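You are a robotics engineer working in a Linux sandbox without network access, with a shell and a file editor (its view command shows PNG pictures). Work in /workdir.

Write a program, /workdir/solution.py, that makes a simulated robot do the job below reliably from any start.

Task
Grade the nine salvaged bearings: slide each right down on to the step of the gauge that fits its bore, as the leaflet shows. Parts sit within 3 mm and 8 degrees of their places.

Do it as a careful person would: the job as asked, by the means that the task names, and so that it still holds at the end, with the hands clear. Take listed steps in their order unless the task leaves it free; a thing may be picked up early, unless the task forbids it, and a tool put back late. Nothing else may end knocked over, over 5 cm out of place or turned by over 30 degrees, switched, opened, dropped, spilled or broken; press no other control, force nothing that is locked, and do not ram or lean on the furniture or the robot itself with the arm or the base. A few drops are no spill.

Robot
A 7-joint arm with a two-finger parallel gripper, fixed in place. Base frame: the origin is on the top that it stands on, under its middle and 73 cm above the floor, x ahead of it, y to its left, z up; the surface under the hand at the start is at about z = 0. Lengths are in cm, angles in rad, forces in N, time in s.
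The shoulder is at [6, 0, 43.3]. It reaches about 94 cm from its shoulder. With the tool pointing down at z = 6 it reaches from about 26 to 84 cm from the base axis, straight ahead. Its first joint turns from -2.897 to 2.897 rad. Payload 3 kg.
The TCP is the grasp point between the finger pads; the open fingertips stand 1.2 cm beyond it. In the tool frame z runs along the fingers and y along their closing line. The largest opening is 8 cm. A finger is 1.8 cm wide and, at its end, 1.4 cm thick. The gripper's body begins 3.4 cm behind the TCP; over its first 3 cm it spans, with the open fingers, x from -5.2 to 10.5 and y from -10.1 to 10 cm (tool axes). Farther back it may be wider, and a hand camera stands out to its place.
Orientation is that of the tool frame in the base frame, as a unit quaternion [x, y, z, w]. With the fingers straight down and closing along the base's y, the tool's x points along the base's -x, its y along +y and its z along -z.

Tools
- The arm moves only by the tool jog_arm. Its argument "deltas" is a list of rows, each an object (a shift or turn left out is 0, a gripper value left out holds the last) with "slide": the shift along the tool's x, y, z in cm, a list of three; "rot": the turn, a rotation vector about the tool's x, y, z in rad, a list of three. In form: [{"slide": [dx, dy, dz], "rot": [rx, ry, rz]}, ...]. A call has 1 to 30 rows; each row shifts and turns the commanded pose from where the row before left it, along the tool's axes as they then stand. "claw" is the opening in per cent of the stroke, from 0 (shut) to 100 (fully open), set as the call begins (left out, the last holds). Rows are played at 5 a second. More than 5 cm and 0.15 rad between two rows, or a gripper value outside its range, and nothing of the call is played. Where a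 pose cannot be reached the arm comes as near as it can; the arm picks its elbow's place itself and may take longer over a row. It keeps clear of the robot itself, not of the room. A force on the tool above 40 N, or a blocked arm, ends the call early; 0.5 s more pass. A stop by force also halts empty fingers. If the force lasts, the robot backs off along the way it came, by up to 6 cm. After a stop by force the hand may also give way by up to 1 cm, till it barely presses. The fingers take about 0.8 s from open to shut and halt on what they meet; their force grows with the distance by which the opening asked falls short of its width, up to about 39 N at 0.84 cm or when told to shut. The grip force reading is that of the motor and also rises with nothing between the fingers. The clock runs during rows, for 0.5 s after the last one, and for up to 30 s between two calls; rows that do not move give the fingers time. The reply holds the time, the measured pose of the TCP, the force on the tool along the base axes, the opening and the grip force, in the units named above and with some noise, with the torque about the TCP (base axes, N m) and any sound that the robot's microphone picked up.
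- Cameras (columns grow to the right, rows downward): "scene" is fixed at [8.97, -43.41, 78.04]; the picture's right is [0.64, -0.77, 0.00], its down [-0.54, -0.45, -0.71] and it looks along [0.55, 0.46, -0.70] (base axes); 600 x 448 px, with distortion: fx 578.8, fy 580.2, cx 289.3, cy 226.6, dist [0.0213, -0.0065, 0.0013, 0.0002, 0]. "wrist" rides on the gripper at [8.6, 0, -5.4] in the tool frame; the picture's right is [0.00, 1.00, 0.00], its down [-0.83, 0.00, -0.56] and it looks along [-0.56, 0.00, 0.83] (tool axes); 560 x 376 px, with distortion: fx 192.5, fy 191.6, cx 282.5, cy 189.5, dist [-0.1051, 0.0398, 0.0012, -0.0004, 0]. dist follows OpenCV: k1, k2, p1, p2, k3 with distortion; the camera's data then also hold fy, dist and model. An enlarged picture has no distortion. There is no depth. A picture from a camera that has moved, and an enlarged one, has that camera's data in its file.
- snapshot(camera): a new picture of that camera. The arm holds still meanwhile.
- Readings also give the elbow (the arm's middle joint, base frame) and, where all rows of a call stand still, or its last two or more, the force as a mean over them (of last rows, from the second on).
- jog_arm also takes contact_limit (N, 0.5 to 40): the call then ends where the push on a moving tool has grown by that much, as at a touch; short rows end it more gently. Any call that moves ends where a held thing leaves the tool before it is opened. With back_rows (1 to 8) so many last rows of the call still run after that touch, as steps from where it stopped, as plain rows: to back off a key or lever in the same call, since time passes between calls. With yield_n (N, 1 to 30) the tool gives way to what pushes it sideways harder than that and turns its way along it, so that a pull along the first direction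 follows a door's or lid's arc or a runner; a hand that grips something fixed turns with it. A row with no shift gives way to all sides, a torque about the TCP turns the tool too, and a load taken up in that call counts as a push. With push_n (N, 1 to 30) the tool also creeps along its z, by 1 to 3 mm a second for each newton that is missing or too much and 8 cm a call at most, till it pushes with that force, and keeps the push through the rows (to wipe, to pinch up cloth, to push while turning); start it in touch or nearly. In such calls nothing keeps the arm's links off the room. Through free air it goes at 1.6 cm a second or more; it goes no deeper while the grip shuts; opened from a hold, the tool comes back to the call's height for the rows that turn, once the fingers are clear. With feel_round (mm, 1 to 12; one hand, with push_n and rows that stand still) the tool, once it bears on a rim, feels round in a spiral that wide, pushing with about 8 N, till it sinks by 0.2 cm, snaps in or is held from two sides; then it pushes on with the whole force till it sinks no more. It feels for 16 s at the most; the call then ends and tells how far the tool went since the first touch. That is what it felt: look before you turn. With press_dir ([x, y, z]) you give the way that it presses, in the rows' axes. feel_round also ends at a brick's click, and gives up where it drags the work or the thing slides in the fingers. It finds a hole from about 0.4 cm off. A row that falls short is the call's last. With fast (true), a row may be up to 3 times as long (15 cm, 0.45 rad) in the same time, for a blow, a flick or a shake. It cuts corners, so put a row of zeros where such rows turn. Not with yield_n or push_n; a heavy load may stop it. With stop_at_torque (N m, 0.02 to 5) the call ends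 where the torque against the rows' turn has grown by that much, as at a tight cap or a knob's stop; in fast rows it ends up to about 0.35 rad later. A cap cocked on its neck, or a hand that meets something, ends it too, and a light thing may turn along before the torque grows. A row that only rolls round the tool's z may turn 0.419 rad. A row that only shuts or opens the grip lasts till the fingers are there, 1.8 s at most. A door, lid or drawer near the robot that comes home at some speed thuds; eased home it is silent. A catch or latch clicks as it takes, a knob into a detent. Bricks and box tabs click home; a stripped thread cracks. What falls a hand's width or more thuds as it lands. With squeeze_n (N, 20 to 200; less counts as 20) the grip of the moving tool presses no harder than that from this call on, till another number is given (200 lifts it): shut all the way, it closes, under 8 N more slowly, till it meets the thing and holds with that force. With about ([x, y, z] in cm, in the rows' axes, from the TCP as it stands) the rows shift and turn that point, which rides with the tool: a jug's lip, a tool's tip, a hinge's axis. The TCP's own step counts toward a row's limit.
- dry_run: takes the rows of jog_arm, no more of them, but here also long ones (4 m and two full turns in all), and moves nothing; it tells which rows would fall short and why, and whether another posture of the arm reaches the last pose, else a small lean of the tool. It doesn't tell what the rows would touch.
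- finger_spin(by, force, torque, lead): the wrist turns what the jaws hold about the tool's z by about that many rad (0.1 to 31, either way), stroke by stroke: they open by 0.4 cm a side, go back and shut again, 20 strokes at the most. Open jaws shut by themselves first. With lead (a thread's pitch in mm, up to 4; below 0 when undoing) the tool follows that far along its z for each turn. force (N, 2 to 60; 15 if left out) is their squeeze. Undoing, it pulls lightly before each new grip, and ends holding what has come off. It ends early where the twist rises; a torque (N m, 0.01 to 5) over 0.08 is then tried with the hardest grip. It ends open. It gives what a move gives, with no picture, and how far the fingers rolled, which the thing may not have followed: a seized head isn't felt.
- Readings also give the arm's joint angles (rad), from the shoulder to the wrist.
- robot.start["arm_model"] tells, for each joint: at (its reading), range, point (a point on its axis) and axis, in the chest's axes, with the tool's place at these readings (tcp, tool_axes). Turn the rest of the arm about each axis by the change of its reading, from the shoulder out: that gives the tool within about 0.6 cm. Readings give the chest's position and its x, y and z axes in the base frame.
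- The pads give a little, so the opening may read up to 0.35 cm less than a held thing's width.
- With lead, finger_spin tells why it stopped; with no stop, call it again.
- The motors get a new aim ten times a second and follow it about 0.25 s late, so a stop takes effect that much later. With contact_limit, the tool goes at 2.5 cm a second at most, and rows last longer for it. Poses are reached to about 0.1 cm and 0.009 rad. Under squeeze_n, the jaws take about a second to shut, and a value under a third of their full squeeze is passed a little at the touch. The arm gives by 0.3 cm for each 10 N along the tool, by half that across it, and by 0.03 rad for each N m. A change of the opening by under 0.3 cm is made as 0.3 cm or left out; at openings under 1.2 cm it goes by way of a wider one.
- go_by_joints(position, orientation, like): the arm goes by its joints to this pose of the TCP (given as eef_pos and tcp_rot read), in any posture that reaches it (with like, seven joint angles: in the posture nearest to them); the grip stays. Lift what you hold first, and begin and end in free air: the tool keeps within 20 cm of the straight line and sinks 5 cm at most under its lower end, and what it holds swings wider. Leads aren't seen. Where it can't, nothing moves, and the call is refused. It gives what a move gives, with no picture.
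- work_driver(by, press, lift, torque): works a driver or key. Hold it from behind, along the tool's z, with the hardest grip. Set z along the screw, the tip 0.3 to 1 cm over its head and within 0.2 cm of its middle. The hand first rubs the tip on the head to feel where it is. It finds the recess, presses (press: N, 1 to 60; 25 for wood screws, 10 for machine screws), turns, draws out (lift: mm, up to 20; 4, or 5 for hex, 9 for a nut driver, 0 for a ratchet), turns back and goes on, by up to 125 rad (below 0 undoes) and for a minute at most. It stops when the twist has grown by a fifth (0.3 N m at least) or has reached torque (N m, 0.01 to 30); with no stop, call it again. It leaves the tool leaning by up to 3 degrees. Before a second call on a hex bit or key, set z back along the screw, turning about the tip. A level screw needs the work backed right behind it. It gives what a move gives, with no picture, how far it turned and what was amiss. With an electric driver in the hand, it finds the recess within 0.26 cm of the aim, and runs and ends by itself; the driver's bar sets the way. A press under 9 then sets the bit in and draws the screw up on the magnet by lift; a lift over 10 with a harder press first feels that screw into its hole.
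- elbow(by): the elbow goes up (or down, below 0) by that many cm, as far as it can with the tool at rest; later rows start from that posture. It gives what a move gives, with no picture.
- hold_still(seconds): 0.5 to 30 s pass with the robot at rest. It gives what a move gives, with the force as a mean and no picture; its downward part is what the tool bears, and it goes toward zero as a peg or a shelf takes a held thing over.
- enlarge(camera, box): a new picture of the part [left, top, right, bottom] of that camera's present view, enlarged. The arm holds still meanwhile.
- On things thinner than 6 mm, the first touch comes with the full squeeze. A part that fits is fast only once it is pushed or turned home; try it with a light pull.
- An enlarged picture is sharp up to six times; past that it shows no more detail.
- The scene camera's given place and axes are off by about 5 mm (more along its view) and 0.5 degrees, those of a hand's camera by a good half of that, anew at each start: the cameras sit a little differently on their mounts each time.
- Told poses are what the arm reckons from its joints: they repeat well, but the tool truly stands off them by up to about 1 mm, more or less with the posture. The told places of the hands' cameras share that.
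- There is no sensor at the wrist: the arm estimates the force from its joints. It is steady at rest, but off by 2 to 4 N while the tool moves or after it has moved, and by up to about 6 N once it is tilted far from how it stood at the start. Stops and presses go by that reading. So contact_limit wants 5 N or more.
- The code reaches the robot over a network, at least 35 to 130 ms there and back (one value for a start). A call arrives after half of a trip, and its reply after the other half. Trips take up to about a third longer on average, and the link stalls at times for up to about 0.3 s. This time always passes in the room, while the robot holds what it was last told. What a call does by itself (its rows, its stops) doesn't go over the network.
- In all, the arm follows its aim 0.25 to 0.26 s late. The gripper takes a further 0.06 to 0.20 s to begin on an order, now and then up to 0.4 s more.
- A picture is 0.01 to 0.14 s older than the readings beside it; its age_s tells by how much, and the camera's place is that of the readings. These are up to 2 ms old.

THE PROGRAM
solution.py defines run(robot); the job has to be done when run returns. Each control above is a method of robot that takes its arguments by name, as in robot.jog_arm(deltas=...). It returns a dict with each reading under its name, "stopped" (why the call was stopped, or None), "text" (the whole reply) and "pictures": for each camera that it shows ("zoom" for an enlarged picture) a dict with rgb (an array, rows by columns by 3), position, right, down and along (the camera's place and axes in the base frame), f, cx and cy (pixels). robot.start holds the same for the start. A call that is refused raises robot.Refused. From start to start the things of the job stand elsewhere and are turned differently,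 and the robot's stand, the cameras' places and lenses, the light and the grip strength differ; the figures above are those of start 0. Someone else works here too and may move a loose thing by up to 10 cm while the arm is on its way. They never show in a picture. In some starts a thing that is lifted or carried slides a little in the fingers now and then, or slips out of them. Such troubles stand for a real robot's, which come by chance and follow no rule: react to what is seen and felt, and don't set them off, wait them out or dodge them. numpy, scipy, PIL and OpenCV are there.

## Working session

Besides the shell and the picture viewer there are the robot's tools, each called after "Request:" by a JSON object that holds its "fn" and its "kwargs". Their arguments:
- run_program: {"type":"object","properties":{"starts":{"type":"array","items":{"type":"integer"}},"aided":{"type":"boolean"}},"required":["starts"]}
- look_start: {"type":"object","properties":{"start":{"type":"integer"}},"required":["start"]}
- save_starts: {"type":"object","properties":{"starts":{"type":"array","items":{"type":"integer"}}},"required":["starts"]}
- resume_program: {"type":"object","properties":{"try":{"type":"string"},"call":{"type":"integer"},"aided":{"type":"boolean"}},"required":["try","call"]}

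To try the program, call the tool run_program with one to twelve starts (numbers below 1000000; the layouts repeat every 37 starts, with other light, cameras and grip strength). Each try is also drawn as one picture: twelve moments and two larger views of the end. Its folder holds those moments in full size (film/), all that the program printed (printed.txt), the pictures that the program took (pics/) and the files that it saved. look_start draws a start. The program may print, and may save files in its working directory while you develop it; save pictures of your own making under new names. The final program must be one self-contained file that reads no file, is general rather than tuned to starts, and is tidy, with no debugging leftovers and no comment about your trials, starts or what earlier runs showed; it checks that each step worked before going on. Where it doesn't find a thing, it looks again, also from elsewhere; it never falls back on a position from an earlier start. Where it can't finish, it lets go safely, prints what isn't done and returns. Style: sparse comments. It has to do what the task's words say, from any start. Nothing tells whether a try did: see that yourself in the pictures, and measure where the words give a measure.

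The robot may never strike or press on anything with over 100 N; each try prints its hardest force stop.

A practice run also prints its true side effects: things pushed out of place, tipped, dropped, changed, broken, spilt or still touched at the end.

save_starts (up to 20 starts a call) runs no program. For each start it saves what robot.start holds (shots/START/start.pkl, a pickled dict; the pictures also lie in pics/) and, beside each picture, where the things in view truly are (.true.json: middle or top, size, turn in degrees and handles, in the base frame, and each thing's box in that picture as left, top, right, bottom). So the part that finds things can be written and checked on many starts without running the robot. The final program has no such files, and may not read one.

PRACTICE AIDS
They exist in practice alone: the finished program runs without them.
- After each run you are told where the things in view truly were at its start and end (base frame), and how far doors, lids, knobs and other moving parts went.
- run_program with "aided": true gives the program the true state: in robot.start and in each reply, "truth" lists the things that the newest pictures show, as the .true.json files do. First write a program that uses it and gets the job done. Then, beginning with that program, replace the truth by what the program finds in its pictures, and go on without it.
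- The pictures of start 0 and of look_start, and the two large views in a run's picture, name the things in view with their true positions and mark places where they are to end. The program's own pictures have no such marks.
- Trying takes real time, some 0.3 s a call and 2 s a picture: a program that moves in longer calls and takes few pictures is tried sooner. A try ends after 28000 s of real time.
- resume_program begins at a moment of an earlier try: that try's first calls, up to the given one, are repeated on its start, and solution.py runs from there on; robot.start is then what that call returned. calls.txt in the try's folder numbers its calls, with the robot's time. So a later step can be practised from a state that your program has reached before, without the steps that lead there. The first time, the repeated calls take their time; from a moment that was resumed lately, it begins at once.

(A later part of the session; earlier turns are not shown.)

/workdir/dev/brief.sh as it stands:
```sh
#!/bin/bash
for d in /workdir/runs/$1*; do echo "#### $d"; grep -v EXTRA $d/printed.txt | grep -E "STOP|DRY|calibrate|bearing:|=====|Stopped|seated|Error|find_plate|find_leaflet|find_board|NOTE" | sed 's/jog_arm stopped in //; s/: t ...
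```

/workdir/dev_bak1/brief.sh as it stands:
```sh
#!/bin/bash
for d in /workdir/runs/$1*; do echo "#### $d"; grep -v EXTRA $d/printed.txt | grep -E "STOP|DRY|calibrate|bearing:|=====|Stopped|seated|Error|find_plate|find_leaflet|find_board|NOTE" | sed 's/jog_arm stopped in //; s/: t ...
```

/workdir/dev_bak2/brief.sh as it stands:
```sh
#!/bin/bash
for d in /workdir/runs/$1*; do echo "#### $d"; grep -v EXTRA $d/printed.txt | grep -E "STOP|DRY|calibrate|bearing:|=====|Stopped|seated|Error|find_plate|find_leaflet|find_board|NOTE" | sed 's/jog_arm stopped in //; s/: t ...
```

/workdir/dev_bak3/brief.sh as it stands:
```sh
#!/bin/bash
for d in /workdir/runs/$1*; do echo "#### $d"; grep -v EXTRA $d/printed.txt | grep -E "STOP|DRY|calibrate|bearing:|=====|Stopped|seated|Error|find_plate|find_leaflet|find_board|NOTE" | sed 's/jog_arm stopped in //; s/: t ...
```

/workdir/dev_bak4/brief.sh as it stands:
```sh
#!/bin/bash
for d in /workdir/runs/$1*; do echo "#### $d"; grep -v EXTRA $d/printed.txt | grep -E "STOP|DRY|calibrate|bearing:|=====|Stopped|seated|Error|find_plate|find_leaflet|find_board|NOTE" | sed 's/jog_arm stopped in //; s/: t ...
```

```bash
cd /workdir/dev; ./brief.sh 020 | grep -v "True \[" | grep -vE "find_plate|find_leaflet" | cut -c1-190
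```

```text
#### /workdir/runs/020_start39
  [  51 0.1] calibrate: (([ 0.04, -0.17, -0.64]), ([-0.38,  2.15, -0.36]), ('ERR', ([ 0.02, -0.02, -0.42])), ([0.06, 0.03, 0.08, 0.11, 0.12, 0.11]))
  [  53 0.2] find_board: (('ERR', ([-0.1 , -0.02, -0.3 ])), 0.9)
large red bearing: NOTE dropped at [ 1.52 -1.92 14.44]
   NOTE pick large red local [ 2.53 -1.57  5.05] tilt 41 score 0.83
large blue bearing: NOTE dropped at [10.    0.94 14.08]
   NOTE pick large blue local [4.   1.83 4.79] tilt 35 score 0.87
medium red bearing: NOTE dropped at [-10.     2.08  14.01]
   NOTE pick medium red local [-14.03   6.56   1.8 ] tilt 0 score 0.97
medium blue bearing: NOTE dropped at [ 5.21 -0.56 14.1 ]
   NOTE pick medium blue local [ 4.81 -0.59  4.99] tilt 44 score 0.73
medium black bearing: NOTE dropped at [10.    1.9  13.72]
   NOTE pick medium black local [18.25  8.89  1.75] tilt 0 score 0.94
small blue bearing: NOTE dropped at [-10.     1.79  13.84]
    STOP row 3: the arm was blocked (hand on something outside); the commanded pose is n [49.81, 51.56, 32.23] [-0.6, -0.2, -0.1] 4.29
    STOP row 1: the arm was blocked (hand on something outside); the commanded pose is n [49.81, 50.4, 32.15] [-0.4, 0.8, 0.8] 4.29
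    STOP row 27: the force on the tool passed its limit at 40 N (the readings are from a [25.29, 48.73, 14.64] [-1.1, 0.5, 0.3] 4.29
    STOP row 1: the arm was blocked (hand on something outside); the commanded pose is n [25.26, 48.72, 14.66] [-0.9, 0.6, 0.5] 4.29
small blue bearing: it was not found
  [1768 218.4] grade: ======== small blue False [-122.0, 35.7, -72.5]
    STOP row 2: the arm was blocked; the commanded pose is now the measured one [25.31, 48.67, 15.54] [-0.4, 0.4, 1.2] 4.0
    STOP row 17 [61.87, 23.03, 12.34] [-1.0, 2.1, 0.6] 4.02
small black bearing: the arm did not get there
    STOP row 5 [83.06, 17.19, 19.27] [0.1, 0.1, 0.0] 4.0
    STOP row 6 [81.14, 8.94, 3.73] [-1.0, -0.4, 1.9] 4.0
small black bearing: the fingers touched something
    STOP row 6 [80.93, 9.36, 3.63] [-0.4, -1.8, 1.2] 4.0
small black bearing: the fingers touched something
    STOP row 7 [80.87, 9.27, 3.69] [1.0, 1.6, 2.0] 4.02
small black bearing: the fingers touched something
small black bearing: NOTE dropped at [ 2.81  0.58 13.74]
   NOTE pick small black local [4.66 1.71 3.24] tilt 0 score 0.95
small red bearing: NOTE dropped at [ 1.87 -0.8  13.43]
   NOTE pick small red local [ 4.72 -2.38  3.22] tilt 3 score 0.87
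small red bearing: NOTE injected Moved
    STOP row 21: the arm was blocked (hand on something outside); the commanded pose is  [12.38, 49.48, 32.66] [-1.4, 0.3, 0.1] 3.46
    STOP row 3: the arm was blocked (hand on something outside); the commanded pose is n [10.79, 50.75, 32.73] [-0.3, 0.9, -0.8] 3.46
    STOP row 2: the arm was blocked; the commanded pose is now the measured one [11.63, 50.67, 32.77] [-0.6, -0.3, 0.1] 3.46
Stopped: the gauge was not found
Not seated: small blue, small red
#### /workdir/runs/020_start41
  [  56 0.1] calibrate: (([ 0.04, -0.01,  0.44]), ([-2.46, -2.47,  0.49]), ('ERR', ([ 0.09, -0.06, -0.23])), ([0.07, 0.12, 0.05, 0.09, 0.05, 0.06]))
  [  57 0.2] find_board: (('ERR', ([-0.04, -0.19, -0.35])), 0.83)
large red bearing: NOTE dropped at [ 2.92  0.81 14.37]
   NOTE pick large red local [4.85 3.03 5.4 ] tilt 90 score 0.83
large blue bearing: NOTE injected Moved
  [ 640 0.1] calibrate: (([ 0.06, -0.03,  0.45]), ([-2.59, -3.47,  0.47]), ('ERR', ([ 0.08, -0.05, -0.22])), ([0.04, 0.05, 0.05, 0.06, 0.03, 0.04]))
  [ 640 0.2] find_board: (('ERR', ([-0.11, -0.18, -0.22])), 0.75)
large blue bearing: NOTE dropped at [ 6.72 -1.86 13.95]
   NOTE pick large blue local [ 3.37 -5.73  3.15] tilt 33 score 0.90
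medium red bearing: NOTE dropped at [-9.54 -1.83 13.99]
   NOTE pick medium red local [-12.52  -8.3    1.8 ] tilt 0 score 0.80
medium blue bearing: NOTE dropped at [ 5.58 -1.21 14.03]
   NOTE pick medium blue local [ 2.01 -2.54  4.71] tilt 51 score 0.88
medium black bearing: NOTE dropped at [ 2.55  1.83 13.8 ]
   NOTE pick medium black local [5.61 3.74 3.4 ] tilt 0 score 0.85
small black bearing: NOTE dropped at [-2.67  2.37 13.79]
   NOTE pick small black local [-5.28  4.1   3.31] tilt 0 score 0.84
All nine bearings are seated.
#### /workdir/runs/020_start43
  [  55 0.1] calibrate: (([ 0.12,  0.06, -0.2 ]), ([-2.69,  2.1 , -0.26]), ('ERR', ([ 0.02,  0.01, -0.42])), ([0.04, 0.09, 0.06, 0.1 , 0.06, 0.03]))
  [  56 0.2] find_board: (('ERR', ([-0.17, -0.11, -0.53])), 0.84)
large black bearing: NOTE dropped at [-8.3   2.42 14.09]
   NOTE pick large black local [-7.72  8.83  1.85] tilt 0 score 0.94
large red bearing: the fingers did not close on it
large red bearing: NOTE dropped at [-6.1   0.6  14.37]
   NOTE pick large red local [-3.24  5.74  3.2 ] tilt 32 score 0.84
large blue bearing: NOTE dropped at [10.    2.64 13.99]
   NOTE pick large blue local [12.43  6.39  2.89] tilt 26 score 0.89
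large blue bearing: NOTE injected Moved
  [ 708 0.1] calibrate: (([ 0.11,  0.07, -0.22]), ([-1.49,  2.26, -0.17]), ('ERR', ([ 0.03,  0.01, -0.43])), ([0.09, 0.07, 0.04, 0.06, 0.1 , 0.09]))
  [ 709 0.2] find_board: (('ERR', ([-0.22,  0.01, -0.43])), 0.81)
   NOTE pick large blue local [ -7.92 -11.65   1.9 ] tilt 0 score 0.95
medium red bearing: NOTE dropped at [-8.52 -0.42 14.09]
   NOTE pick medium red local [ -6.44 -11.7    1.8 ] tilt 0 score 0.92
medium blue bearing: NOTE dropped at [-4.69  0.05 14.12]
   NOTE pick medium blue local [-3.49 -1.28  4.83] tilt 90 score 0.86
medium blue bearing: no clear way for the arm
   NOTE pick medium blue local [ -7.73 -11.74   1.8 ] tilt 0 score 0.94
    STOP row 4: the held thing left the tool; the commanded pose is now the measured one [25.71, -22.03, 10.67] [1.5, -1.9, 1.7] 0.0
small blue bearing: it slipped out of the fingers
small red bearing: NOTE dropped at [ 3.2  -0.99 13.44]
   NOTE pick small red local [ 4.17 -0.27  3.14] tilt 0 score 0.72
All nine bearings are seated.
#### /workdir/runs/020_start45
  [  61 0.1] calibrate: (([-0.4 , -0.09, -0.3 ]), ([ 1.39, -0.78, -0.21]), ('ERR', ([-0.02, -0.04,  0.39])), ([0.09, 0.06, 0.03, 0.04, 0.06, 0.05]))
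  [  61 0.2] find_board: (('ERR', ([ 0.04, -0.11,  0.39])), 0.78)
large red bearing: NOTE dropped at [-0.52 -0.42 14.5 ]
   NOTE pick large red local [-2.74 -7.03  2.81] tilt 21 score 0.92
medium red bearing: NOTE dropped at [-10.    -1.58  13.97]
   NOTE pick medium red local [-15.18  -2.47   1.8 ] tilt 0 score 0.92
medium black bearing: no clear way for the arm
medium black bearing: NOTE dropped at [ 2.41  0.89 13.72]
   NOTE pick medium black local [4.6  6.2  2.64] tilt 35 score 0.96
small blue bearing: NOTE dropped at [-3.65  0.51 13.91]
   NOTE pick small blue local [-4.87 -0.16  4.46] tilt 90 score 0.77
small blue bearing: it has to be laid flat first
   NOTE pick small blue local [ -3.88 -11.58   1.7 ] tilt 0 score 0.91
small blue bearing: NOTE injected Moved
  [1229 0.1] calibrate: (([-0.35, -0.13, -0.31]), ([-0.45, -3.27,  0.03]), ('ERR', ([-0.03, -0.04,  0.39])), ([0.06, 0.06, 0.07, 0.05, 0.08, 0.08]))
  [1231 0.2] find_board: (('ERR', ([-0.03, -0.1 ,  0.5 ])), 0.82)
   NOTE pick small blue local [ -4.07 -11.64   1.7 ] tilt 0 score 0.89
small black bearing: NOTE dropped at [-6.24 -0.03 13.77]
   NOTE pick small black local [-4.76 -1.31  3.26] tilt 0 score 0.89
All nine bearings are seated.
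#### /workdir/runs/020_start47
  [  57 0.1] calibrate: (([-0.11,  0.08, -0.31]), ([ 0.06,  2.59, -0.65]), ('ERR', ([ 0.06, -0.01,  0.16])), ([0.07, 0.11, 0.06, 0.04, 0.09, 0.1 ]))
  [  58 0.2] find_board: (('ERR', ([ 0.18, -0.01,  0.16])), 0.83)
large black bearing: NOTE dropped at [-7.95  2.22 14.12]
   NOTE pick large black local [-4.25  7.44  2.67] tilt 18 score 0.83
    STOP row 1: the held thing left the tool; the commanded pose is now the measured one [53.77, 14.26, 5.45] [-0.4, 0.8, 0.1] 0.0
large black bearing: it slipped out of the fingers
   NOTE pick large black local [-4.36  7.43  2.66] tilt 18 score 0.83
    STOP row 4: the held thing left the tool; the commanded pose is now the measured one [85.57, 1.68, 10.05] [-0.1, 2.2, 0.1] 0.0
medium red bearing: it slipped out of the fingers
medium red bearing: NOTE dropped at [-6.71  1.71 13.9 ]
   NOTE pick medium red local [-3.43  3.8   3.43] tilt 0 score 0.83
    STOP row 19 [49.16, 6.86, 7.14] [-0.1, 0.6, 0.0] 4.11
medium blue bearing: NOTE dropped at [-1.97 -1.53 14.16]
   NOTE pick medium blue local [-3.73 -3.78  3.32] tilt 0 score 0.91
medium black bearing: NOTE dropped at [ 9.11  2.69 13.68]
   NOTE pick medium black local [10.48  8.13  1.75] tilt 0 score 0.86
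small blue bearing: NOTE dropped at [-6.52  0.73 13.84]
   NOTE pick small blue local [-3.78  1.05  4.41] tilt 51 score 0.85
small blue bearing: NOTE injected Moved
  [1214 0.1] calibrate: (([-0.1 ,  0.12, -0.31]), ([ 2.17,  2.07, -0.25]), ('ERR', ([ 0.03, -0.02,  0.16])), ([0.1 , 0.09, 0.1 , 0.09, 0.05, 0.06]))
  [1216 0.2] find_board: (('ERR', ([ 0.16, -0.09,  0.04])), 0.88)
   NOTE pick small blue local [ -7.88 -11.5    1.7 ] tilt 0 score 0.86
small black bearing: NOTE dropped at [ 6.31 -1.05 13.74]
   NOTE pick small black local [ 2.95 -3.35  3.34] tilt 0 score 0.83
small red bearing: NOTE dropped at [ 6.42 -0.69 13.39]
   NOTE pick small red local [3.78 0.92 3.15] tilt 0 score 0.91
    STOP row 8 [66.75, 6.96, 10.41] [-0.9, -0.1, 1.5] 2.28
    STOP row 10 [66.78, 6.92, 10.27] [1.6, 0.0, 0.3] 2.28
    STOP row 8 [66.75, 6.95, 10.43] [0.6, 1.4, 0.0] 2.28
All nine bearings are seated.
#### /workdir/runs/020_start48
  [  59 0.1] calibrate: (([-0.24, -0.08, -0.07]), ([-1.91,  4.95, -1.31]), ('ERR', ([ 0.05, -0.11,  0.18])), ([0.06, 0.17, 0.09, 0.11, 0.11, 0.07]))
  [  61 0.3] find_board: (('ERR', ([ 0.09, -0.2 ,  0.06])), 0.74)
medium red bearing: NOTE dropped at [-4.06 -0.57 13.87]
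   NOTE pick medium red local [-4.5  -0.26  5.48] tilt 3 score 0.83
medium blue bearing: NOTE dropped at [-0.37 -1.89 14.09]
   NOTE pick medium blue local [-1.15 -8.97  1.8 ] tilt 0 score 0.81
medium black bearing: NOTE dropped at [10.   3.  13.6]
   NOTE pick medium black local [12.12  6.7   2.49] tilt 28 score 0.89
small blue bearing: NOTE dropped at [-7.46 -0.14 13.76]
   NOTE pick small blue local [-5.75 -2.92  3.29] tilt 0 score 0.80
small black bearing: NOTE dropped at [ 1.7  -1.09 13.8 ]
   NOTE pick small black local [ 3.75 -3.16  3.4 ] tilt 7 score 0.73
small black bearing: NOTE injected Moved
    STOP row 24 [34.38, -34.51, 2.64] [-0.5, 0.3, 0.9] 2.92
  [1134 0.1] calibrate: (([-0.21, -0.12, -0.07]), ([-3.95,  4.08, -0.51]), ('ERR', ([ 0.05, -0.01,  0.17])), ([0.19, 0.06, 0.08, 0.08, 0.09, 0.09]))
  [1135 0.2] find_board: (('ERR', ([ 0.15, -0.2 ,  0.17])), 0.89)
   NOTE pick small black local [ -3.84 -11.56   1.74] tilt 4 score 0.72
small red bearing: NOTE dropped at [ 3.58 -0.82 13.43]
   NOTE pick small red local [ 3.85 -0.74  3.27] tilt 0 score 0.90
    STOP row 10 [52.01, -35.12, 10.34] [0.6, -1.1, -0.3] 2.28
All nine bearings are seated.
#### /workdir/runs/020_start49
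  [  58 0.1] calibrate: (([ 0.08, -0.16, -0.37]), ([-1.64,  1.19, -0.2 ]), ('ERR', ([ 0.  , -0.  ,  0.03])), ([0.1 , 0.14, 0.04, 0.08, 0.07, 0.06]))
  [  58 0.3] find_board: (('ERR', ([ 0.  , -0.06,  0.15])), 0.78)
large black bearing: NOTE dropped at [-5.55 -1.16 14.1 ]
   NOTE pick large black local [-1.26 -4.23  3.43] tilt 0 score 0.96
large red bearing: NOTE dropped at [-2.61  0.46 14.45]
   NOTE pick large red local [-4.94  0.67  5.06] tilt 40 score 0.86
large blue bearing: NOTE dropped at [ 3.85 -2.   13.99]
   NOTE pick large blue local [ 4.03 -2.55  3.45] tilt 0 score 0.94
large blue bearing: NOTE injected Moved
    STOP row 24 [48.7, -10.03, 3.36] [-0.8, -0.6, 0.4] 4.84
  [ 681 0.1] calibrate: (([ 0.1 , -0.19, -0.36]), ([-2.71,  0.93,  0.06]), ('ERR', ([-0.02,  0.01,  0.03])), ([0.11, 0.13, 0.04, 0.06, 0.08, 0.1 ]))
  [ 681 0.2] find_board: (('ERR', ([-0.14,  0.01,  0.03])), 0.82)
   NOTE pick large blue local [ -3.95 -11.64   1.9 ] tilt 0 score 0.97
    STOP row 4: the held thing left the tool; the commanded pose is now the measured one [49.08, -10.08, 9.03] [-1.1, -0.8, -0.8] 0.24
large blue bearing: it slipped out of the fingers
   NOTE pick large blue local [ -3.99 -11.42   1.9 ] tilt 0 score 0.97
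medium red bearing: NOTE dropped at [-7.52  1.42 13.89]
   NOTE pick medium red local [-9.78 15.13  0.6 ] tilt 0 score 0.84
medium blue bearing: NOTE dropped at [-5.76  1.15 14.06]
   NOTE pick medium blue local [-3.22  3.75  4.76] tilt 90 score 0.85
medium blue bearing: no clear way for the arm
   NOTE pick medium blue local [ -3.78 -11.84   1.8 ] tilt 0 score 0.96
    STOP row 1: the held thing left the tool; the commanded pose is now the measured one [49.25, -10.29, 4.61] [-0.4, 0.1, 0.8] 0.0
medium blue bearing: it slipped out of the fingers
   NOTE pick medium blue local [ -3.71 -11.81   1.8 ] tilt 0 score 0.96
    STOP row 5: the held thing left the tool; the commanded pose is now the measured one [39.78, 6.68, 13.34] [-1.3, 0.0, 1.2] 0.0
medium black bearing: it slipped out of the fingers
   NOTE pick medium black local [-18.63   5.85   1.75] tilt 0 score 0.90
small blue bearing: NOTE dropped at [-4.64 -1.9  13.91]
   NOTE pick small blue local [-4.65 -1.93  3.32] tilt 0 score 0.93
small black bearing: NOTE dropped at [ 3.82  2.65 13.8 ]
   NOTE pick small black local [3.7  2.63 3.36] tilt 0 score 0.91
small red bearing: NOTE dropped at [10.    2.62 13.4 ]
   NOTE pick small red local [14.28 17.13  0.4 ] tilt 0 score 0.74
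small red bearing: no clear way for the arm
   NOTE pick small red local [14.23 17.23  0.55] tilt 8 score 0.75
small red bearing: no clear way for the arm
   NOTE pick small red local [14.25 17.37  0.69] tilt 15 score 0.73
small red bearing: no clear way for the arm
   NOTE pick small red local [14.31 17.24  0.48] tilt 4 score 0.77
small red bearing: no clear way for the arm
   NOTE pick small red local [14.31 17.24  0.48] tilt 4 score 0.76
small red bearing: no clear way for the arm
  [1914 106.5] grade: ======== small red False [67.3, 18.7, 0.4]
   NOTE pick small red local [14.33 17.19  0.53] tilt 6 score 0.74
small red bearing: no clear way for the arm
   NOTE pick small red local [14.3  17.22  0.48] tilt 4 score 0.75
small red bearing: no clear way for the arm
   NOTE pick small red local [14.29 17.22  0.48] tilt 4 score 0.76
small red bearing: no clear way for the arm
   NOTE pick small red local [14.28 17.26  0.4 ] tilt 0 score 0.76
small red bearing: no clear way for the arm
   NOTE pick small red local [14.28 17.35  0.68] tilt 15 score 0.73
small red bearing: no clear way for the arm
   NOTE pick small red local [14.28 17.25  0.49] tilt 4 score 0.77
small red bearing: no clear way for the arm
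  [2096 109.0] grade: ======== small red False [67.3, 18.7, 0.4]
Not seated: small red
#### /workdir/runs/020_start54
  [  56 0.1] calibrate: (([-0.05,  0.06, -0.43]), ([-1.28,  0.64, -0.21]), ('ERR', ([-0.01, -0.01, -0.37])), ([0.06, 0.07, 0.07, 0.1 , 0.07, 0.05]))
  [  57 0.2] find_board: (('ERR', ([ 0.06, -0.07, -0.14])), 0.87)
    STOP row 4: the held thing left the tool; the commanded pose is now the measured one [14.53, 65.89, 8.98] [-1.0, 1.7, 0.9] 0.0
large black bearing: it slipped out of the fingers
large red bearing: NOTE dropped at [-4.62 -0.2  14.4 ]
   NOTE pick large red local [-4.21 -0.97  4.7 ] tilt 30 score 0.94
medium red bearing: NOTE dropped at [-10.     2.43  14.02]
   NOTE pick medium red local [-15.23  13.72   1.45] tilt 26 score 0.91
medium red bearing: it has to be laid flat first
   NOTE pick medium red local [ -8.05 -11.68   1.8 ] tilt 0 score 0.96
medium blue bearing: NOTE dropped at [-4.13  0.83 14.08]
   NOTE pick medium blue local [-4.17  0.86  5.57] tilt 3 score 0.94
medium black bearing: NOTE dropped at [ 9.74 -0.85 13.51]
   NOTE pick medium black local [22.33  0.32  1.75] tilt 0 score 0.95
    STOP row 5: the held thing left the tool; the commanded pose is now the measured one [23.14, 70.35, 10.66] [0.4, -1.2, -0.9] 0.0
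medium black bearing: it slipped out of the fingers
   NOTE pick medium black local [22.46  0.5   1.75] tilt 0 score 0.95
small blue bearing: NOTE dropped at [-4.6   2.94 13.8 ]
   NOTE pick small blue local [-4.57  2.93  3.32] tilt 0 score 0.95
    STOP row 5: the held thing left the tool; the commanded pose is now the measured one [30.14, 65.95, 10.65] [0.4, 2.5, -1.1] 0.0
small black bearing: it slipped out of the fingers
small black bearing: NOTE dropped at [ 6.97  1.51 13.83]
   NOTE pick small black local [5.36 3.81 3.27] tilt 0 score 0.92
small red bearing: NOTE dropped at [10.    1.54 13.31]
    DRY row 24, 25 (row 24: the arm would meet the robot's body; short by 0.9 cm and 0.017 rad; no clear posture reaches the last pose from here; it does with the tool tu
    DRY row 24, 25 (row 24: the arm would meet the robot's body; short by 7.2 cm and 0.209 rad; no clear posture reaches the last pose from here)
    DRY row 22, 23, 24, 25 (row 22: the arm would meet the robot's body; short by 3.8 cm and 0.087 rad; no clear posture reaches the last pose from here; it does with the
    STOP row 29: the arm was blocked; the commanded pose is now the measured one [-13.93, 29.79, 39.35] [-0.8, 0.7, -2.0] 3.49
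    STOP row 5: the arm was blocked; the commanded pose is now the measured one [-14.67, 28.76, 35.57] [-3.0, -1.5, -0.8] 3.49
small red bearing: it was not found
  [1946 80.4] grade: ======== small red False [-33.0, 73.5, 1.2]
    DRY row 24, 25 (row 24: the arm would meet the robot's body; short by 3.2 cm and 0.07 rad; no clear posture reaches the last pose from here; it does with the tool tur
    DRY row 23, 24, 25 (row 23: the arm would meet the robot's body; short by 0.8 cm and 0.017 rad; no clear posture reaches the last pose from here)
    DRY row 22, 23, 24, 25 (row 22: the arm would meet the robot's body; short by 1.8 cm and 0.035 rad; no clear posture reaches the last pose from here; it does with the
    STOP row 28: the arm was blocked (hand on something outside); the commanded pose is  [-15.16, 29.69, 39.16] [-3.3, -1.3, -2.6] 3.49
    STOP row 2: the arm was blocked (hand on something outside); the commanded pose is n [-15.21, 29.62, 38.84] [-3.2, -1.7, -1.9] 3.49
small red bearing: it was not found
  [2363 83.4] grade: ======== small red False [-33.0, 73.5, 1.2]
Not seated: small red
#### /workdir/runs/020_start60
  [  65 0.1] calibrate: (([-0.36,  0.37, -0.3 ]), ([-0.56, -4.1 ,  0.23]), ('ERR', ([ 0.04,  0.05, -0.09])), ([0.07, 0.04, 0.09, 0.05, 0.08, 0.07]))
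  [  67 0.2] find_board: (('ERR', ([ 0.  , -0.08,  0.15])), 0.78)
large red bearing: NOTE dropped at [-3.18 -1.16 14.5 ]
   NOTE pick large red local [-2.69 -1.39  5.06] tilt 41 score 0.71
large blue bearing: NOTE dropped at [10.   -1.29 13.98]
   NOTE pick large blue local [16.27 -8.12  1.9 ] tilt 0 score 0.96
medium blue bearing: NOTE dropped at [ 3.23  1.07 14.12]
   NOTE pick medium blue local [4.99 2.4  4.8 ] tilt 90 score 0.77
medium blue bearing: no clear way for the arm
   NOTE pick medium blue local [ -7.5  -11.68   1.8 ] tilt 0 score 0.97
medium black bearing: NOTE dropped at [ 6.41  0.45 13.74]
   NOTE pick medium black local [ 3.54 -1.31  4.64] tilt 63 score 0.93
medium black bearing: it has to be laid flat first
   NOTE pick medium black local [ -8.21 -11.9    3.02] tilt 90 score 0.85
    STOP row 7 [42.17, 52.0, 8.68] [-0.9, -2.3, 1.7] 3.4
    STOP row 9 [42.16, 52.02, 8.68] [-0.8, -0.8, 0.3] 3.4
small blue bearing: NOTE dropped at [-9.51 -1.34 13.82]
   NOTE pick small blue local [-16.81 -10.86   1.7 ] tilt 0 score 0.95
small black bearing: NOTE dropped at [ 5.43  2.08 13.76]
   NOTE pick small black local [2.02 4.34 3.32] tilt 0 score 0.95
small red bearing: NOTE dropped at [ 8.53  2.06 13.43]
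   NOTE pick small red local [7.33 8.57 1.6 ] tilt 0 score 0.85
small red bearing: NOTE injected Moved
  [1701 0.1] calibrate: (([-0.38,  0.33, -0.29]), ([-0.41, -4.38, -0.02]), ('ERR', ([ 0.06,  0.06, -0.06])), ([0.07, 0.09, 0.16, 0.09, 0.13, 0.16]))
  [1701 0.2] find_board: (('ERR', ([ 0.03, -0.  , -0.06])), 0.82)
   NOTE pick small red local [ -8.   -11.49   1.68] tilt 4 score 0.83
All nine bearings are seated.
#### /workdir/runs/020_start73
  [  63 0.1] calibrate: (([ 0.48, -0.24,  0.67]), ([-3.88, -4.41,  1.26]), ('ERR', ([-0.  , -0.01, -0.02])), ([0.15, 0.23, 0.1 , 0.15, 0.14, 0.14]))
  [  64 0.2] find_board: (('ERR', ([-0.  , -0.2 , -0.02])), 0.81)
large red bearing: NOTE dropped at [ 4.95  1.13 14.33]
   NOTE pick large red local [3.83 0.25 3.97] tilt 10 score 0.90
medium red bearing: NOTE dropped at [-4.81  1.26 14.01]
   NOTE pick medium red local [-4.84  1.64  4.68] tilt 42 score 0.74
medium blue bearing: NOTE dropped at [-6.41  2.36 14.12]
   NOTE pick medium blue local [-3.23  9.11  1.8 ] tilt 0 score 0.93
small blue bearing: NOTE dropped at [-2.1   2.64 13.81]
   NOTE pick small blue local [-5.15 10.49  1.7 ] tilt 0 score 0.92
small black bearing: NOTE dropped at [ 4.2   1.61 13.86]
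   NOTE pick small black local [4.15 1.43 3.35] tilt 0 score 0.92
small red bearing: NOTE dropped at [10.   -0.46 13.43]
    STOP row 28: the arm was blocked (hand on something outside); the commanded pose is  [65.6, 39.4, 37.29] [1.7, 2.4, -1.2] 3.49
    STOP row 2: the arm was blocked; the commanded pose is now the measured one [65.59, 39.46, 36.83] [2.0, 1.9, -1.0] 3.49
small red bearing: it was not found
  [1630 79.3] grade: ======== small red False [114.3, -32.1, -72.6]
    STOP row 28: the arm was blocked (hand on something outside); the commanded pose is  [65.36, 38.44, 37.54] [1.7, 1.5, -1.3] 3.49
    STOP row 5: the arm was blocked; the commanded pose is now the measured one [64.75, 39.62, 33.87] [1.8, 0.0, -1.1] 3.49
small red bearing: it was not found
  [2042 68.5] grade: ======== small red False [114.3, -32.1, -72.6]
Not seated: small red
```

```bash
cd /workdir/runs; grep -n -B3 -A2 "arm was blocked\|40 N" 020_start39/printed.txt | grep -v "EXTRA" | cut -c1-250 | head -70; echo; grep -n -B3 -A2 "arm was blocked" 020_start73/printed.txt | grep -v EXTRA | cut -c1-250 | head -20;  grep -n -B3 -A2 "arm was blocked" 020_start54/printed.txt | grep -v EXTRA | cut -c1-250 | head -20
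```

```text
353-  [1725 0.3] go: cost 1.8 opt [-45.   5.   3.] at [76.25 28.6  20.11] q [ 0.53  0.99 -0.25  1.14  0.33  1.08  1.  ] plan-q [ 0.17  0.02 -0.27 -0.    0.26  0.02 -0.11]
354-  [1731 2.8] find_rings: #112 doubt
355-        small black 0.67 c [85.17 30.39  2.  ] tilt 57.9 ERR [ 4.17 21.39  0.3 ]/0
356:    STOP jog_arm stopped in row 3: the arm was blocked (hand on something outside); the commanded pose is n [49.81, 51.56, 32.23] [-0.6, -0.2, -0.1] 4.29
358:    STOP jog_arm stopped in row 1: the arm was blocked (hand on something outside); the commanded pose is n [49.81, 50.4, 32.15] [-0.4, 0.8, 0.8] 4.29
361-  [1748 0.5] go: cost 2.5 opt [105.  65.   3.] at [27.21  7.39 14.36] q [ 0.99  0.39 -0.07  2.75 -0.9   1.11 -0.02] plan-q [ 0.  0. -0.  0.  0.  0. -0.]
362-  [1749 0.4] find_rings: #113 doubt
363-        small red 0.89 c [38.2   5.16  1.54] tilt 0.4 ERR [ 0.1  -0.04 -0.06]/0
365-  [1757 0.5] go: cost 1.7 opt [-60.   5.   3.] at [76.93 -2.67 20.12] q [ 0.27  0.85 -0.42  1.45  0.48  0.99  0.73] plan-q [ 0.34  0.05 -0.44 -0.02  0.4   0.06 -0.21]
366-  [1758 0.2] find_rings: #114 doubt
368-  [1761 0.4] go: cost 1.6 opt [-60.   5.   3.] at [ 44.69 -18.54  20.18] q [ 0.26  0.19 -0.67  2.57  0.35  0.51  0.33] plan-q [ 0.72  0.04 -0.68 -0.01  0.25  0.03 -0.17]
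369-  [1762 0.2] find_rings: #115 doubt
370:    STOP jog_arm stopped in row 27: the force on the tool passed its limit at 40 N (the readings are from a [25.29, 48.73, 14.64] [-1.1, 0.5, 0.3] 4.29
372:    STOP jog_arm stopped in row 1: the arm was blocked (hand on something outside); the commanded pose is n [25.26, 48.72, 14.66] [-0.9, 0.6, 0.5] 4.29
374-small blue bearing: it was not found
375-  [1768 218.4] grade: ======== small blue False [-122.0, 35.7, -72.5]
376:    STOP jog_arm stopped in row 2: the arm was blocked; the commanded pose is now the measured one [25.31, 48.67, 15.54] [-0.4, 0.4, 1.2] 4.0
379-    STOP jog_arm stopped in row 17: the force on the tool changed by as much as was asked; the commanded po [61.87, 23.03, 12.34] [-1.0, 2.1, 0.6] 4.02
381-small black bearing: the arm did not get there
383-  [1819 0.4] go: cost 1.1 opt [105.  35.   3.] at [79.45 14.49 19.59] q [ 0.44  0.98 -0.18  1.22 -0.54  1.06 -1.2 ] plan-q [ 0.03  0.   -0.05 -0.    0.04 -0.   -0.02]
384-  [1823 1.5] find_rings: #116 doubt
385-        small black 0.70 c [72.88 11.82  9.8 ] tilt 0.3 ERR [-8.12  2.82  8.1 ]/0
387-  [1826 0.4] go: cost 0.9 opt [90. 35.  3.] at [78.89 15.62 19.48] q [ 0.44  1.1  -0.18  0.98 -0.43  1.31 -1.06] plan-q [ 0.04  0.   -0.07  0.01  0.06 -0.01 -0.02]
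388-  [1828 1.5] find_rings: #117 doubt
389-        small black 0.69 c [72.65 11.94  9.82] tilt 0.5 ERR [-8.35  2.94  8.12]/0
390-        small red 0.50 c [63.46 10.6   5.16] tilt 78.3 ERR [25.36  5.4   3.56]/0
392-  [1831 0.3] go: cost 1.1 opt [150.  35.   3.] at [89.91 12.62 19.58] q [ 0.21  1.13 -0.04  1.03 -0.67  0.61 -1.93] plan-q [-0.07 -0.    0.12 -0.02 -0.16  0.04  0.06]
393-  [1833 0.2] find_rings: #118 doubt
395-  [1835 0.3] go: cost 1.0 opt [75. 35.  3.] at [80.26 -0.59 19.58] q [ 0.24  1.12 -0.22  0.95 -0.37  1.34 -1.05] plan-q [ 0.06  0.01 -0.11  0.    0.11 -0.02 -0.04]
396-  [1837 0.3] find_rings: #119 doubt
398-  [1839 0.4] go: cost 1.2 opt [105.   5.  20.] at [77.96 29.62 22.44] q [ 0.34  1.02  0.13  1.01 -0.22  1.13 -1.34] plan-q [-0.08  0.    0.15 -0.   -0.14  0.01  0.05]
399-  [1840 0.3] find_rings: #120 doubt
401-  [1845 0.4] go: cost 0.6 opt [15. 35.  3.] at [68.43 11.43 19.55] q [ 0.3   0.99 -0.17  1.13  0.09  1.64 -0.12] plan-q [ 0.11  0.   -0.17  0.01  0.12 -0.   -0.06]
402-  [1849 2.9] find_rings: #121 doubt
403-        small black 0.71 c [70.36 11.7   9.94] tilt 1.5 ERR [-10.64   2.7    8.24]/0
404-        small blue 0.65 c [63.23 11.72 11.3 ] tilt 17.4 ERR [185.23 -23.98  83.8 ]/180
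405-  [1853 1.2] find_rings: #122 doubt
407-  [1857 0.4] go: cost 1.3 opt [165.  20.  20.] at [86.18 -3.86 20.92] q [-0.24  0.95  0.27  1.31 -0.49  0.59 -2.63] plan-q [-0.23  0.03  0.3  -0.02 -0.39  0.05  0.2 ]
408-  [1859 0.2] find_rings: #123 doubt
410-  [1861 0.4] go: cost 1.3 opt [-180.    5.    3.] at [84.77  9.01 20.06] q [-0.12  1.08  0.4   1.05 -0.43  0.99 -2.85] plan-q [-0.23  0.05  0.4  -0.01 -0.42  0.04  0.17]
411-  [1863 1.1] find_rings: #124 doubt
412-        small black 0.61 c [74.82 11.6   9.31] tilt 0.9 ERR [-6.18  2.6   7.61]/0
415-  [1873 0.5] go: cost 1.7 opt [-60.   5.   3.] at [79.02 12.31 20.05] q [ 0.29  0.92 -0.2   1.28  0.28  1.02  1.05] plan-q [ 0.16  0.02 -0.22 -0.01  0.2   0.03 -0.1 ]
416-  [1876 1.7] find_rings: #125 doubt
417-        small black 0.66 c [71.99 13.18  9.33] tilt 0.3 ERR [-9.01  4.18  7.63]/0
419-  [1883 0.3] go: cost 1.5 opt [60.  5.  3.] at [79.02  5.68 20.07] q [ 0.06  0.88  0.04  1.32 -0.13  1.   -0.88] plan-q [-0.04  0.    0.06 -0.   -0.06  0.01  0.03]
420-  [1886 1.2] find_rings: #126 doubt
421-        small black 0.61 c [72.05  9.9   9.49] tilt 1.1 ERR [-8.95  0.9   7.79]/0
422-  [1889 1.4] find_rings: #127 doubt
424-  [1893 0.4] go: cost 0.6 opt [ 0. 35.  3.] at [68.53 -6.03 19.64] q [ 0.02  0.96 -0.15  1.18  0.06  1.62 -0.12] plan-q [ 0.09  0.   -0.14  0.    0.1  -0.   -0.05]
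425-  [1895 0.7] find_rings: #128 doubt
427-  [1898 0.4] go: cost 0.7 opt [-15.  35.   3.] at [68.56 24.52 19.58] q [0.28 1.06 0.01 0.99 0.29 1.62 0.48] plan-q [ 0.02 -0.   -0.04 -0.    0.03  0.   -0.02]
428-  [1901 1.5] find_rings: #129 doubt
429-        small blue 0.54 c [63.24 14.88 11.13] tilt 0.6 ERR [185.24 -20.82  83.63]/180
431-  [1906 0.4] go: cost 1.1 opt [-105.   35.    3.] at [ 77.18 -27.69  19.43] q [-0.41  1.16 -0.21  0.88  0.8   1.38  1.06] plan-q [ 0.16  0.02 -0.33 -0.02  0.29  0.08 -0.08]
432-  [1907 0.2] find_rings: #130 doubt
436-  [1920 1.9] go: cost 1.3 opt [165.  35.   3.] at [ 89.17 -20.73  19.68] q [-0.35  1.12  0.14  1.16 -0.32  0.27 -2.93] plan-q [-0.11  0.01  0.15 -0.01 -0.3   0.01  0.17]
437-  [1922 0.3] find_rings: #131 doubt
440-  [1928 0.5] go: cost 1.0 opt [15. 35.  3.] at [52.56 11.59 19.59] q [ 0.55  0.53 -0.32  1.97  0.14  1.28 -0.13] plan-q [ 0.3   0.03 -0.32 -0.01  0.15  0.02 -0.12]
441-  [1930 1.0] find_rings: #132 doubt
--
443-        small black 0.51 c [38.42  5.86  2.67] tilt 38.1 ERR [-42.58  -3.14   0.97]/0
444-  [1933 0.5] find_rings: #133 doubt
445-        small red 0.97 c [38.1   5.29  1.57] tilt 0.3 ERR [ 0.    0.09 -0.03]/0
447-  [1937 0.5] go: cost 0.8 opt [ 0. 35.  3.] at [ 68.41 -22.01  19.64] q [-0.08  1.13 -0.41  0.92  0.16  1.71 -0.4 ] plan-q [ 0.19  0.03 -0.38  0.02  0.3  -0.01 -0.13]
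448-  [1938 0.2] find_rings: #134 doubt
450-  [1941 0.4] go: cost 0.7 opt [ 0. 35.  3.] at [52.49 -5.91 19.65] q [ 0.32  0.53 -0.44  2.02  0.14  1.26 -0.22] plan-q [ 0.42  0.05 -0.43 -0.    0.2   0.01 -0.15]
451-  [1943 0.5] find_rings: #135 doubt
452-        small red 0.82 c [38.1   5.31  1.6 ] tilt 1.4 ERR [ 0.    0.11 -0.  ]/0
454-  [1946 0.4] go: cost 0.6 opt [15. 35.  3.] at [52.55 27.61 19.59] q [ 0.66  0.66 -0.2   1.72  0.24  1.38  0.09] plan-q [ 0.19  0.01 -0.21 -0.01  0.12  0.02 -0.08]

361-  [1615 0.3] find_rings: #129 doubt
362-  [1618 0.3] go: cost 1.5 opt [-60.   5.   3.] at [ 66.99 -28.84  19.98] q [-0.19  0.74 -0.31  1.62  0.34  0.91  0.4 ] plan-q [ 0.27  0.03 -0.33 -0.    0.28  0.03 -0.16]
363-  [1620 0.2] find_rings: #130 doubt
364:    STOP jog_arm stopped in row 28: the arm was blocked (hand on something outside); the commanded pose is  [65.6, 39.4, 37.29] [1.7, 2.4, -1.2] 3.49
366:    STOP jog_arm stopped in row 2: the arm was blocked; the commanded pose is now the measured one [65.59, 39.46, 36.83] [2.0, 1.9, -1.0] 3.49
368-small red bearing: it was not found
369-  [1630 79.3] grade: ======== small red False [114.3, -32.1, -72.6]
--
570-  [2029 0.3] go: cost 1.4 opt [-60.   5.   3.] at [ 67.04 -28.81  20.12] q [-0.24  0.73 -0.25  1.62  0.27  0.9   0.43] plan-q [ 0.22  0.02 -0.26 -0.    0.22  0.02 -0.13]
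571-  [2030 0.2] find_rings: #190 doubt
572:    STOP jog_arm stopped in row 28: the arm was blocked (hand on something outside); the commanded pose is  [65.36, 38.44, 37.54] [1.7, 1.5, -1.3] 3.49
574:    STOP jog_arm stopped in row 5: the arm was blocked; the commanded pose is now the measured one [64.75, 39.62, 33.87] [1.8, 0.0, -1.1] 3.49
576-small red bearing: it was not found
577-  [2042 68.5] grade: ======== small red False [114.3, -32.1, -72.6]
362-    DRY row 24, 25 (row 24: the arm would meet the robot's body; short by 0.9 cm and 0.017 rad; no clear posture reaches the last pose from here; it does with the tool turned by [-0.14, -0.227, 0.0] rad about the base axes)
363-    DRY row 24, 25 (row 24: the arm would meet the robot's body; short by 7.2 cm and 0.209 rad; no clear posture reaches the last pose from here)
364-    DRY row 22, 23, 24, 25 (row 22: the arm would meet the robot's body; short by 3.8 cm and 0.087 rad; no clear posture reaches the last pose from here; it does with the tool turned by [-0.384, -0.279, -0.209] rad about the base axes)
365:    STOP jog_arm stopped in row 29: the arm was blocked; the commanded pose is now the measured one [-13.93, 29.79, 39.35] [-0.8, 0.7, -2.0] 3.49
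367:    STOP jog_arm stopped in row 5: the arm was blocked; the commanded pose is now the measured one [-14.67, 28.76, 35.57] [-3.0, -1.5, -0.8] 3.49
370-  [1708 2.6] go: cost 1.6 opt [ 0. 35.  3.] at [30.62 -0.09 19.56] q [-0.23  0.01  0.23  2.79 -0.    0.96 -0.  ] plan-q [-0.23  0.    0.23  0.   -0.    0.   -0.  ]
--
581-    DRY row 24, 25 (row 24: the arm would meet the robot's body; short by 3.2 cm and 0.07 rad; no clear posture reaches the last pose from here; it does with the tool turned by [-0.122, -0.227, 0.0] rad about the base axes)
582-    DRY row 23, 24, 25 (row 23: the arm would meet the robot's body; short by 0.8 cm and 0.017 rad; no clear posture reaches the last pose from here)
583-    DRY row 22, 23, 24, 25 (row 22: the arm would meet the robot's body; short by 1.8 cm and 0.035 rad; no clear posture reaches the last pose from here; it does with the tool turned by [-0.384, -0.279, -0.209] rad about the base axes)
584:    STOP jog_arm stopped in row 28: the arm was blocked (hand on something outside); the commanded pose is  [-15.16, 29.69, 39.16] [-3.3, -1.3, -2.6] 3.49
586:    STOP jog_arm stopped in row 2: the arm was blocked (hand on something outside); the commanded pose is n [-15.21, 29.62, 38.84] [-3.2, -1.7, -1.9] 3.49
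```

View /workdir/runs/020_start39/film.png

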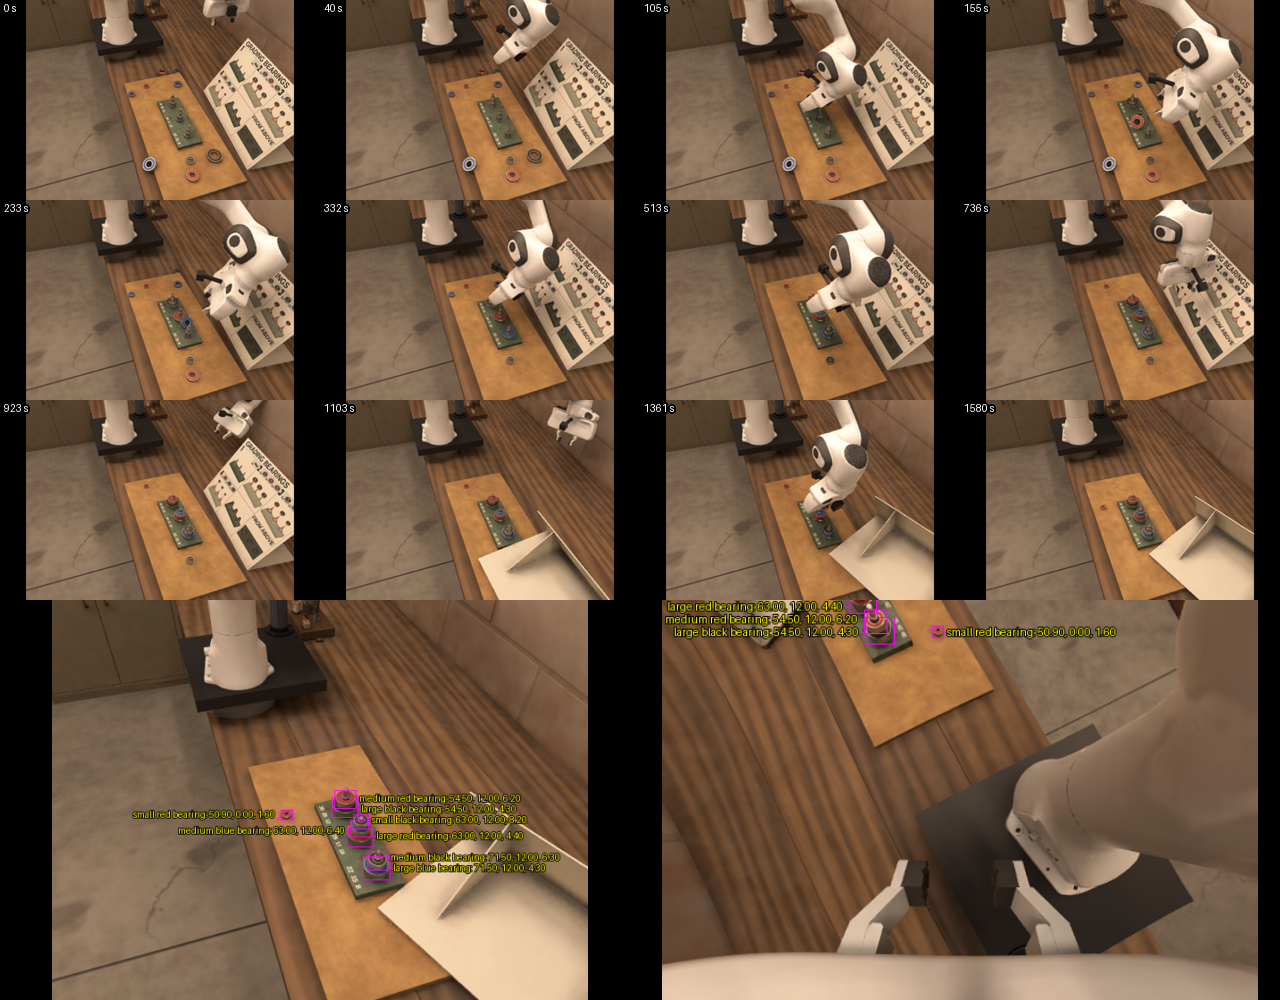

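```bash
cd /workdir/runs; python - <<'E'
import cv2,numpy as np
ims=[]
for s in ['020_start39','020_start54','020_start60','020_start43','020_start73','020_start47']:
    a=cv2.imread(f'{s}/pics/000_scene.png'); b=cv2.imread(f'{s}/pics/000_wrist.png')
    b=cv2.resize(b,(600,403)); ims.append(np.vstack([a,b]))
cv2.imwrite('/tmp/v.png',cv2.resize(np.vstack([np.hstack(ims[:3]),np.hstack(ims[3:])]),None,fx=0.9,fy=0.9,interpolation=cv2.INTER_AREA))
E
```

```text
(no output)
```

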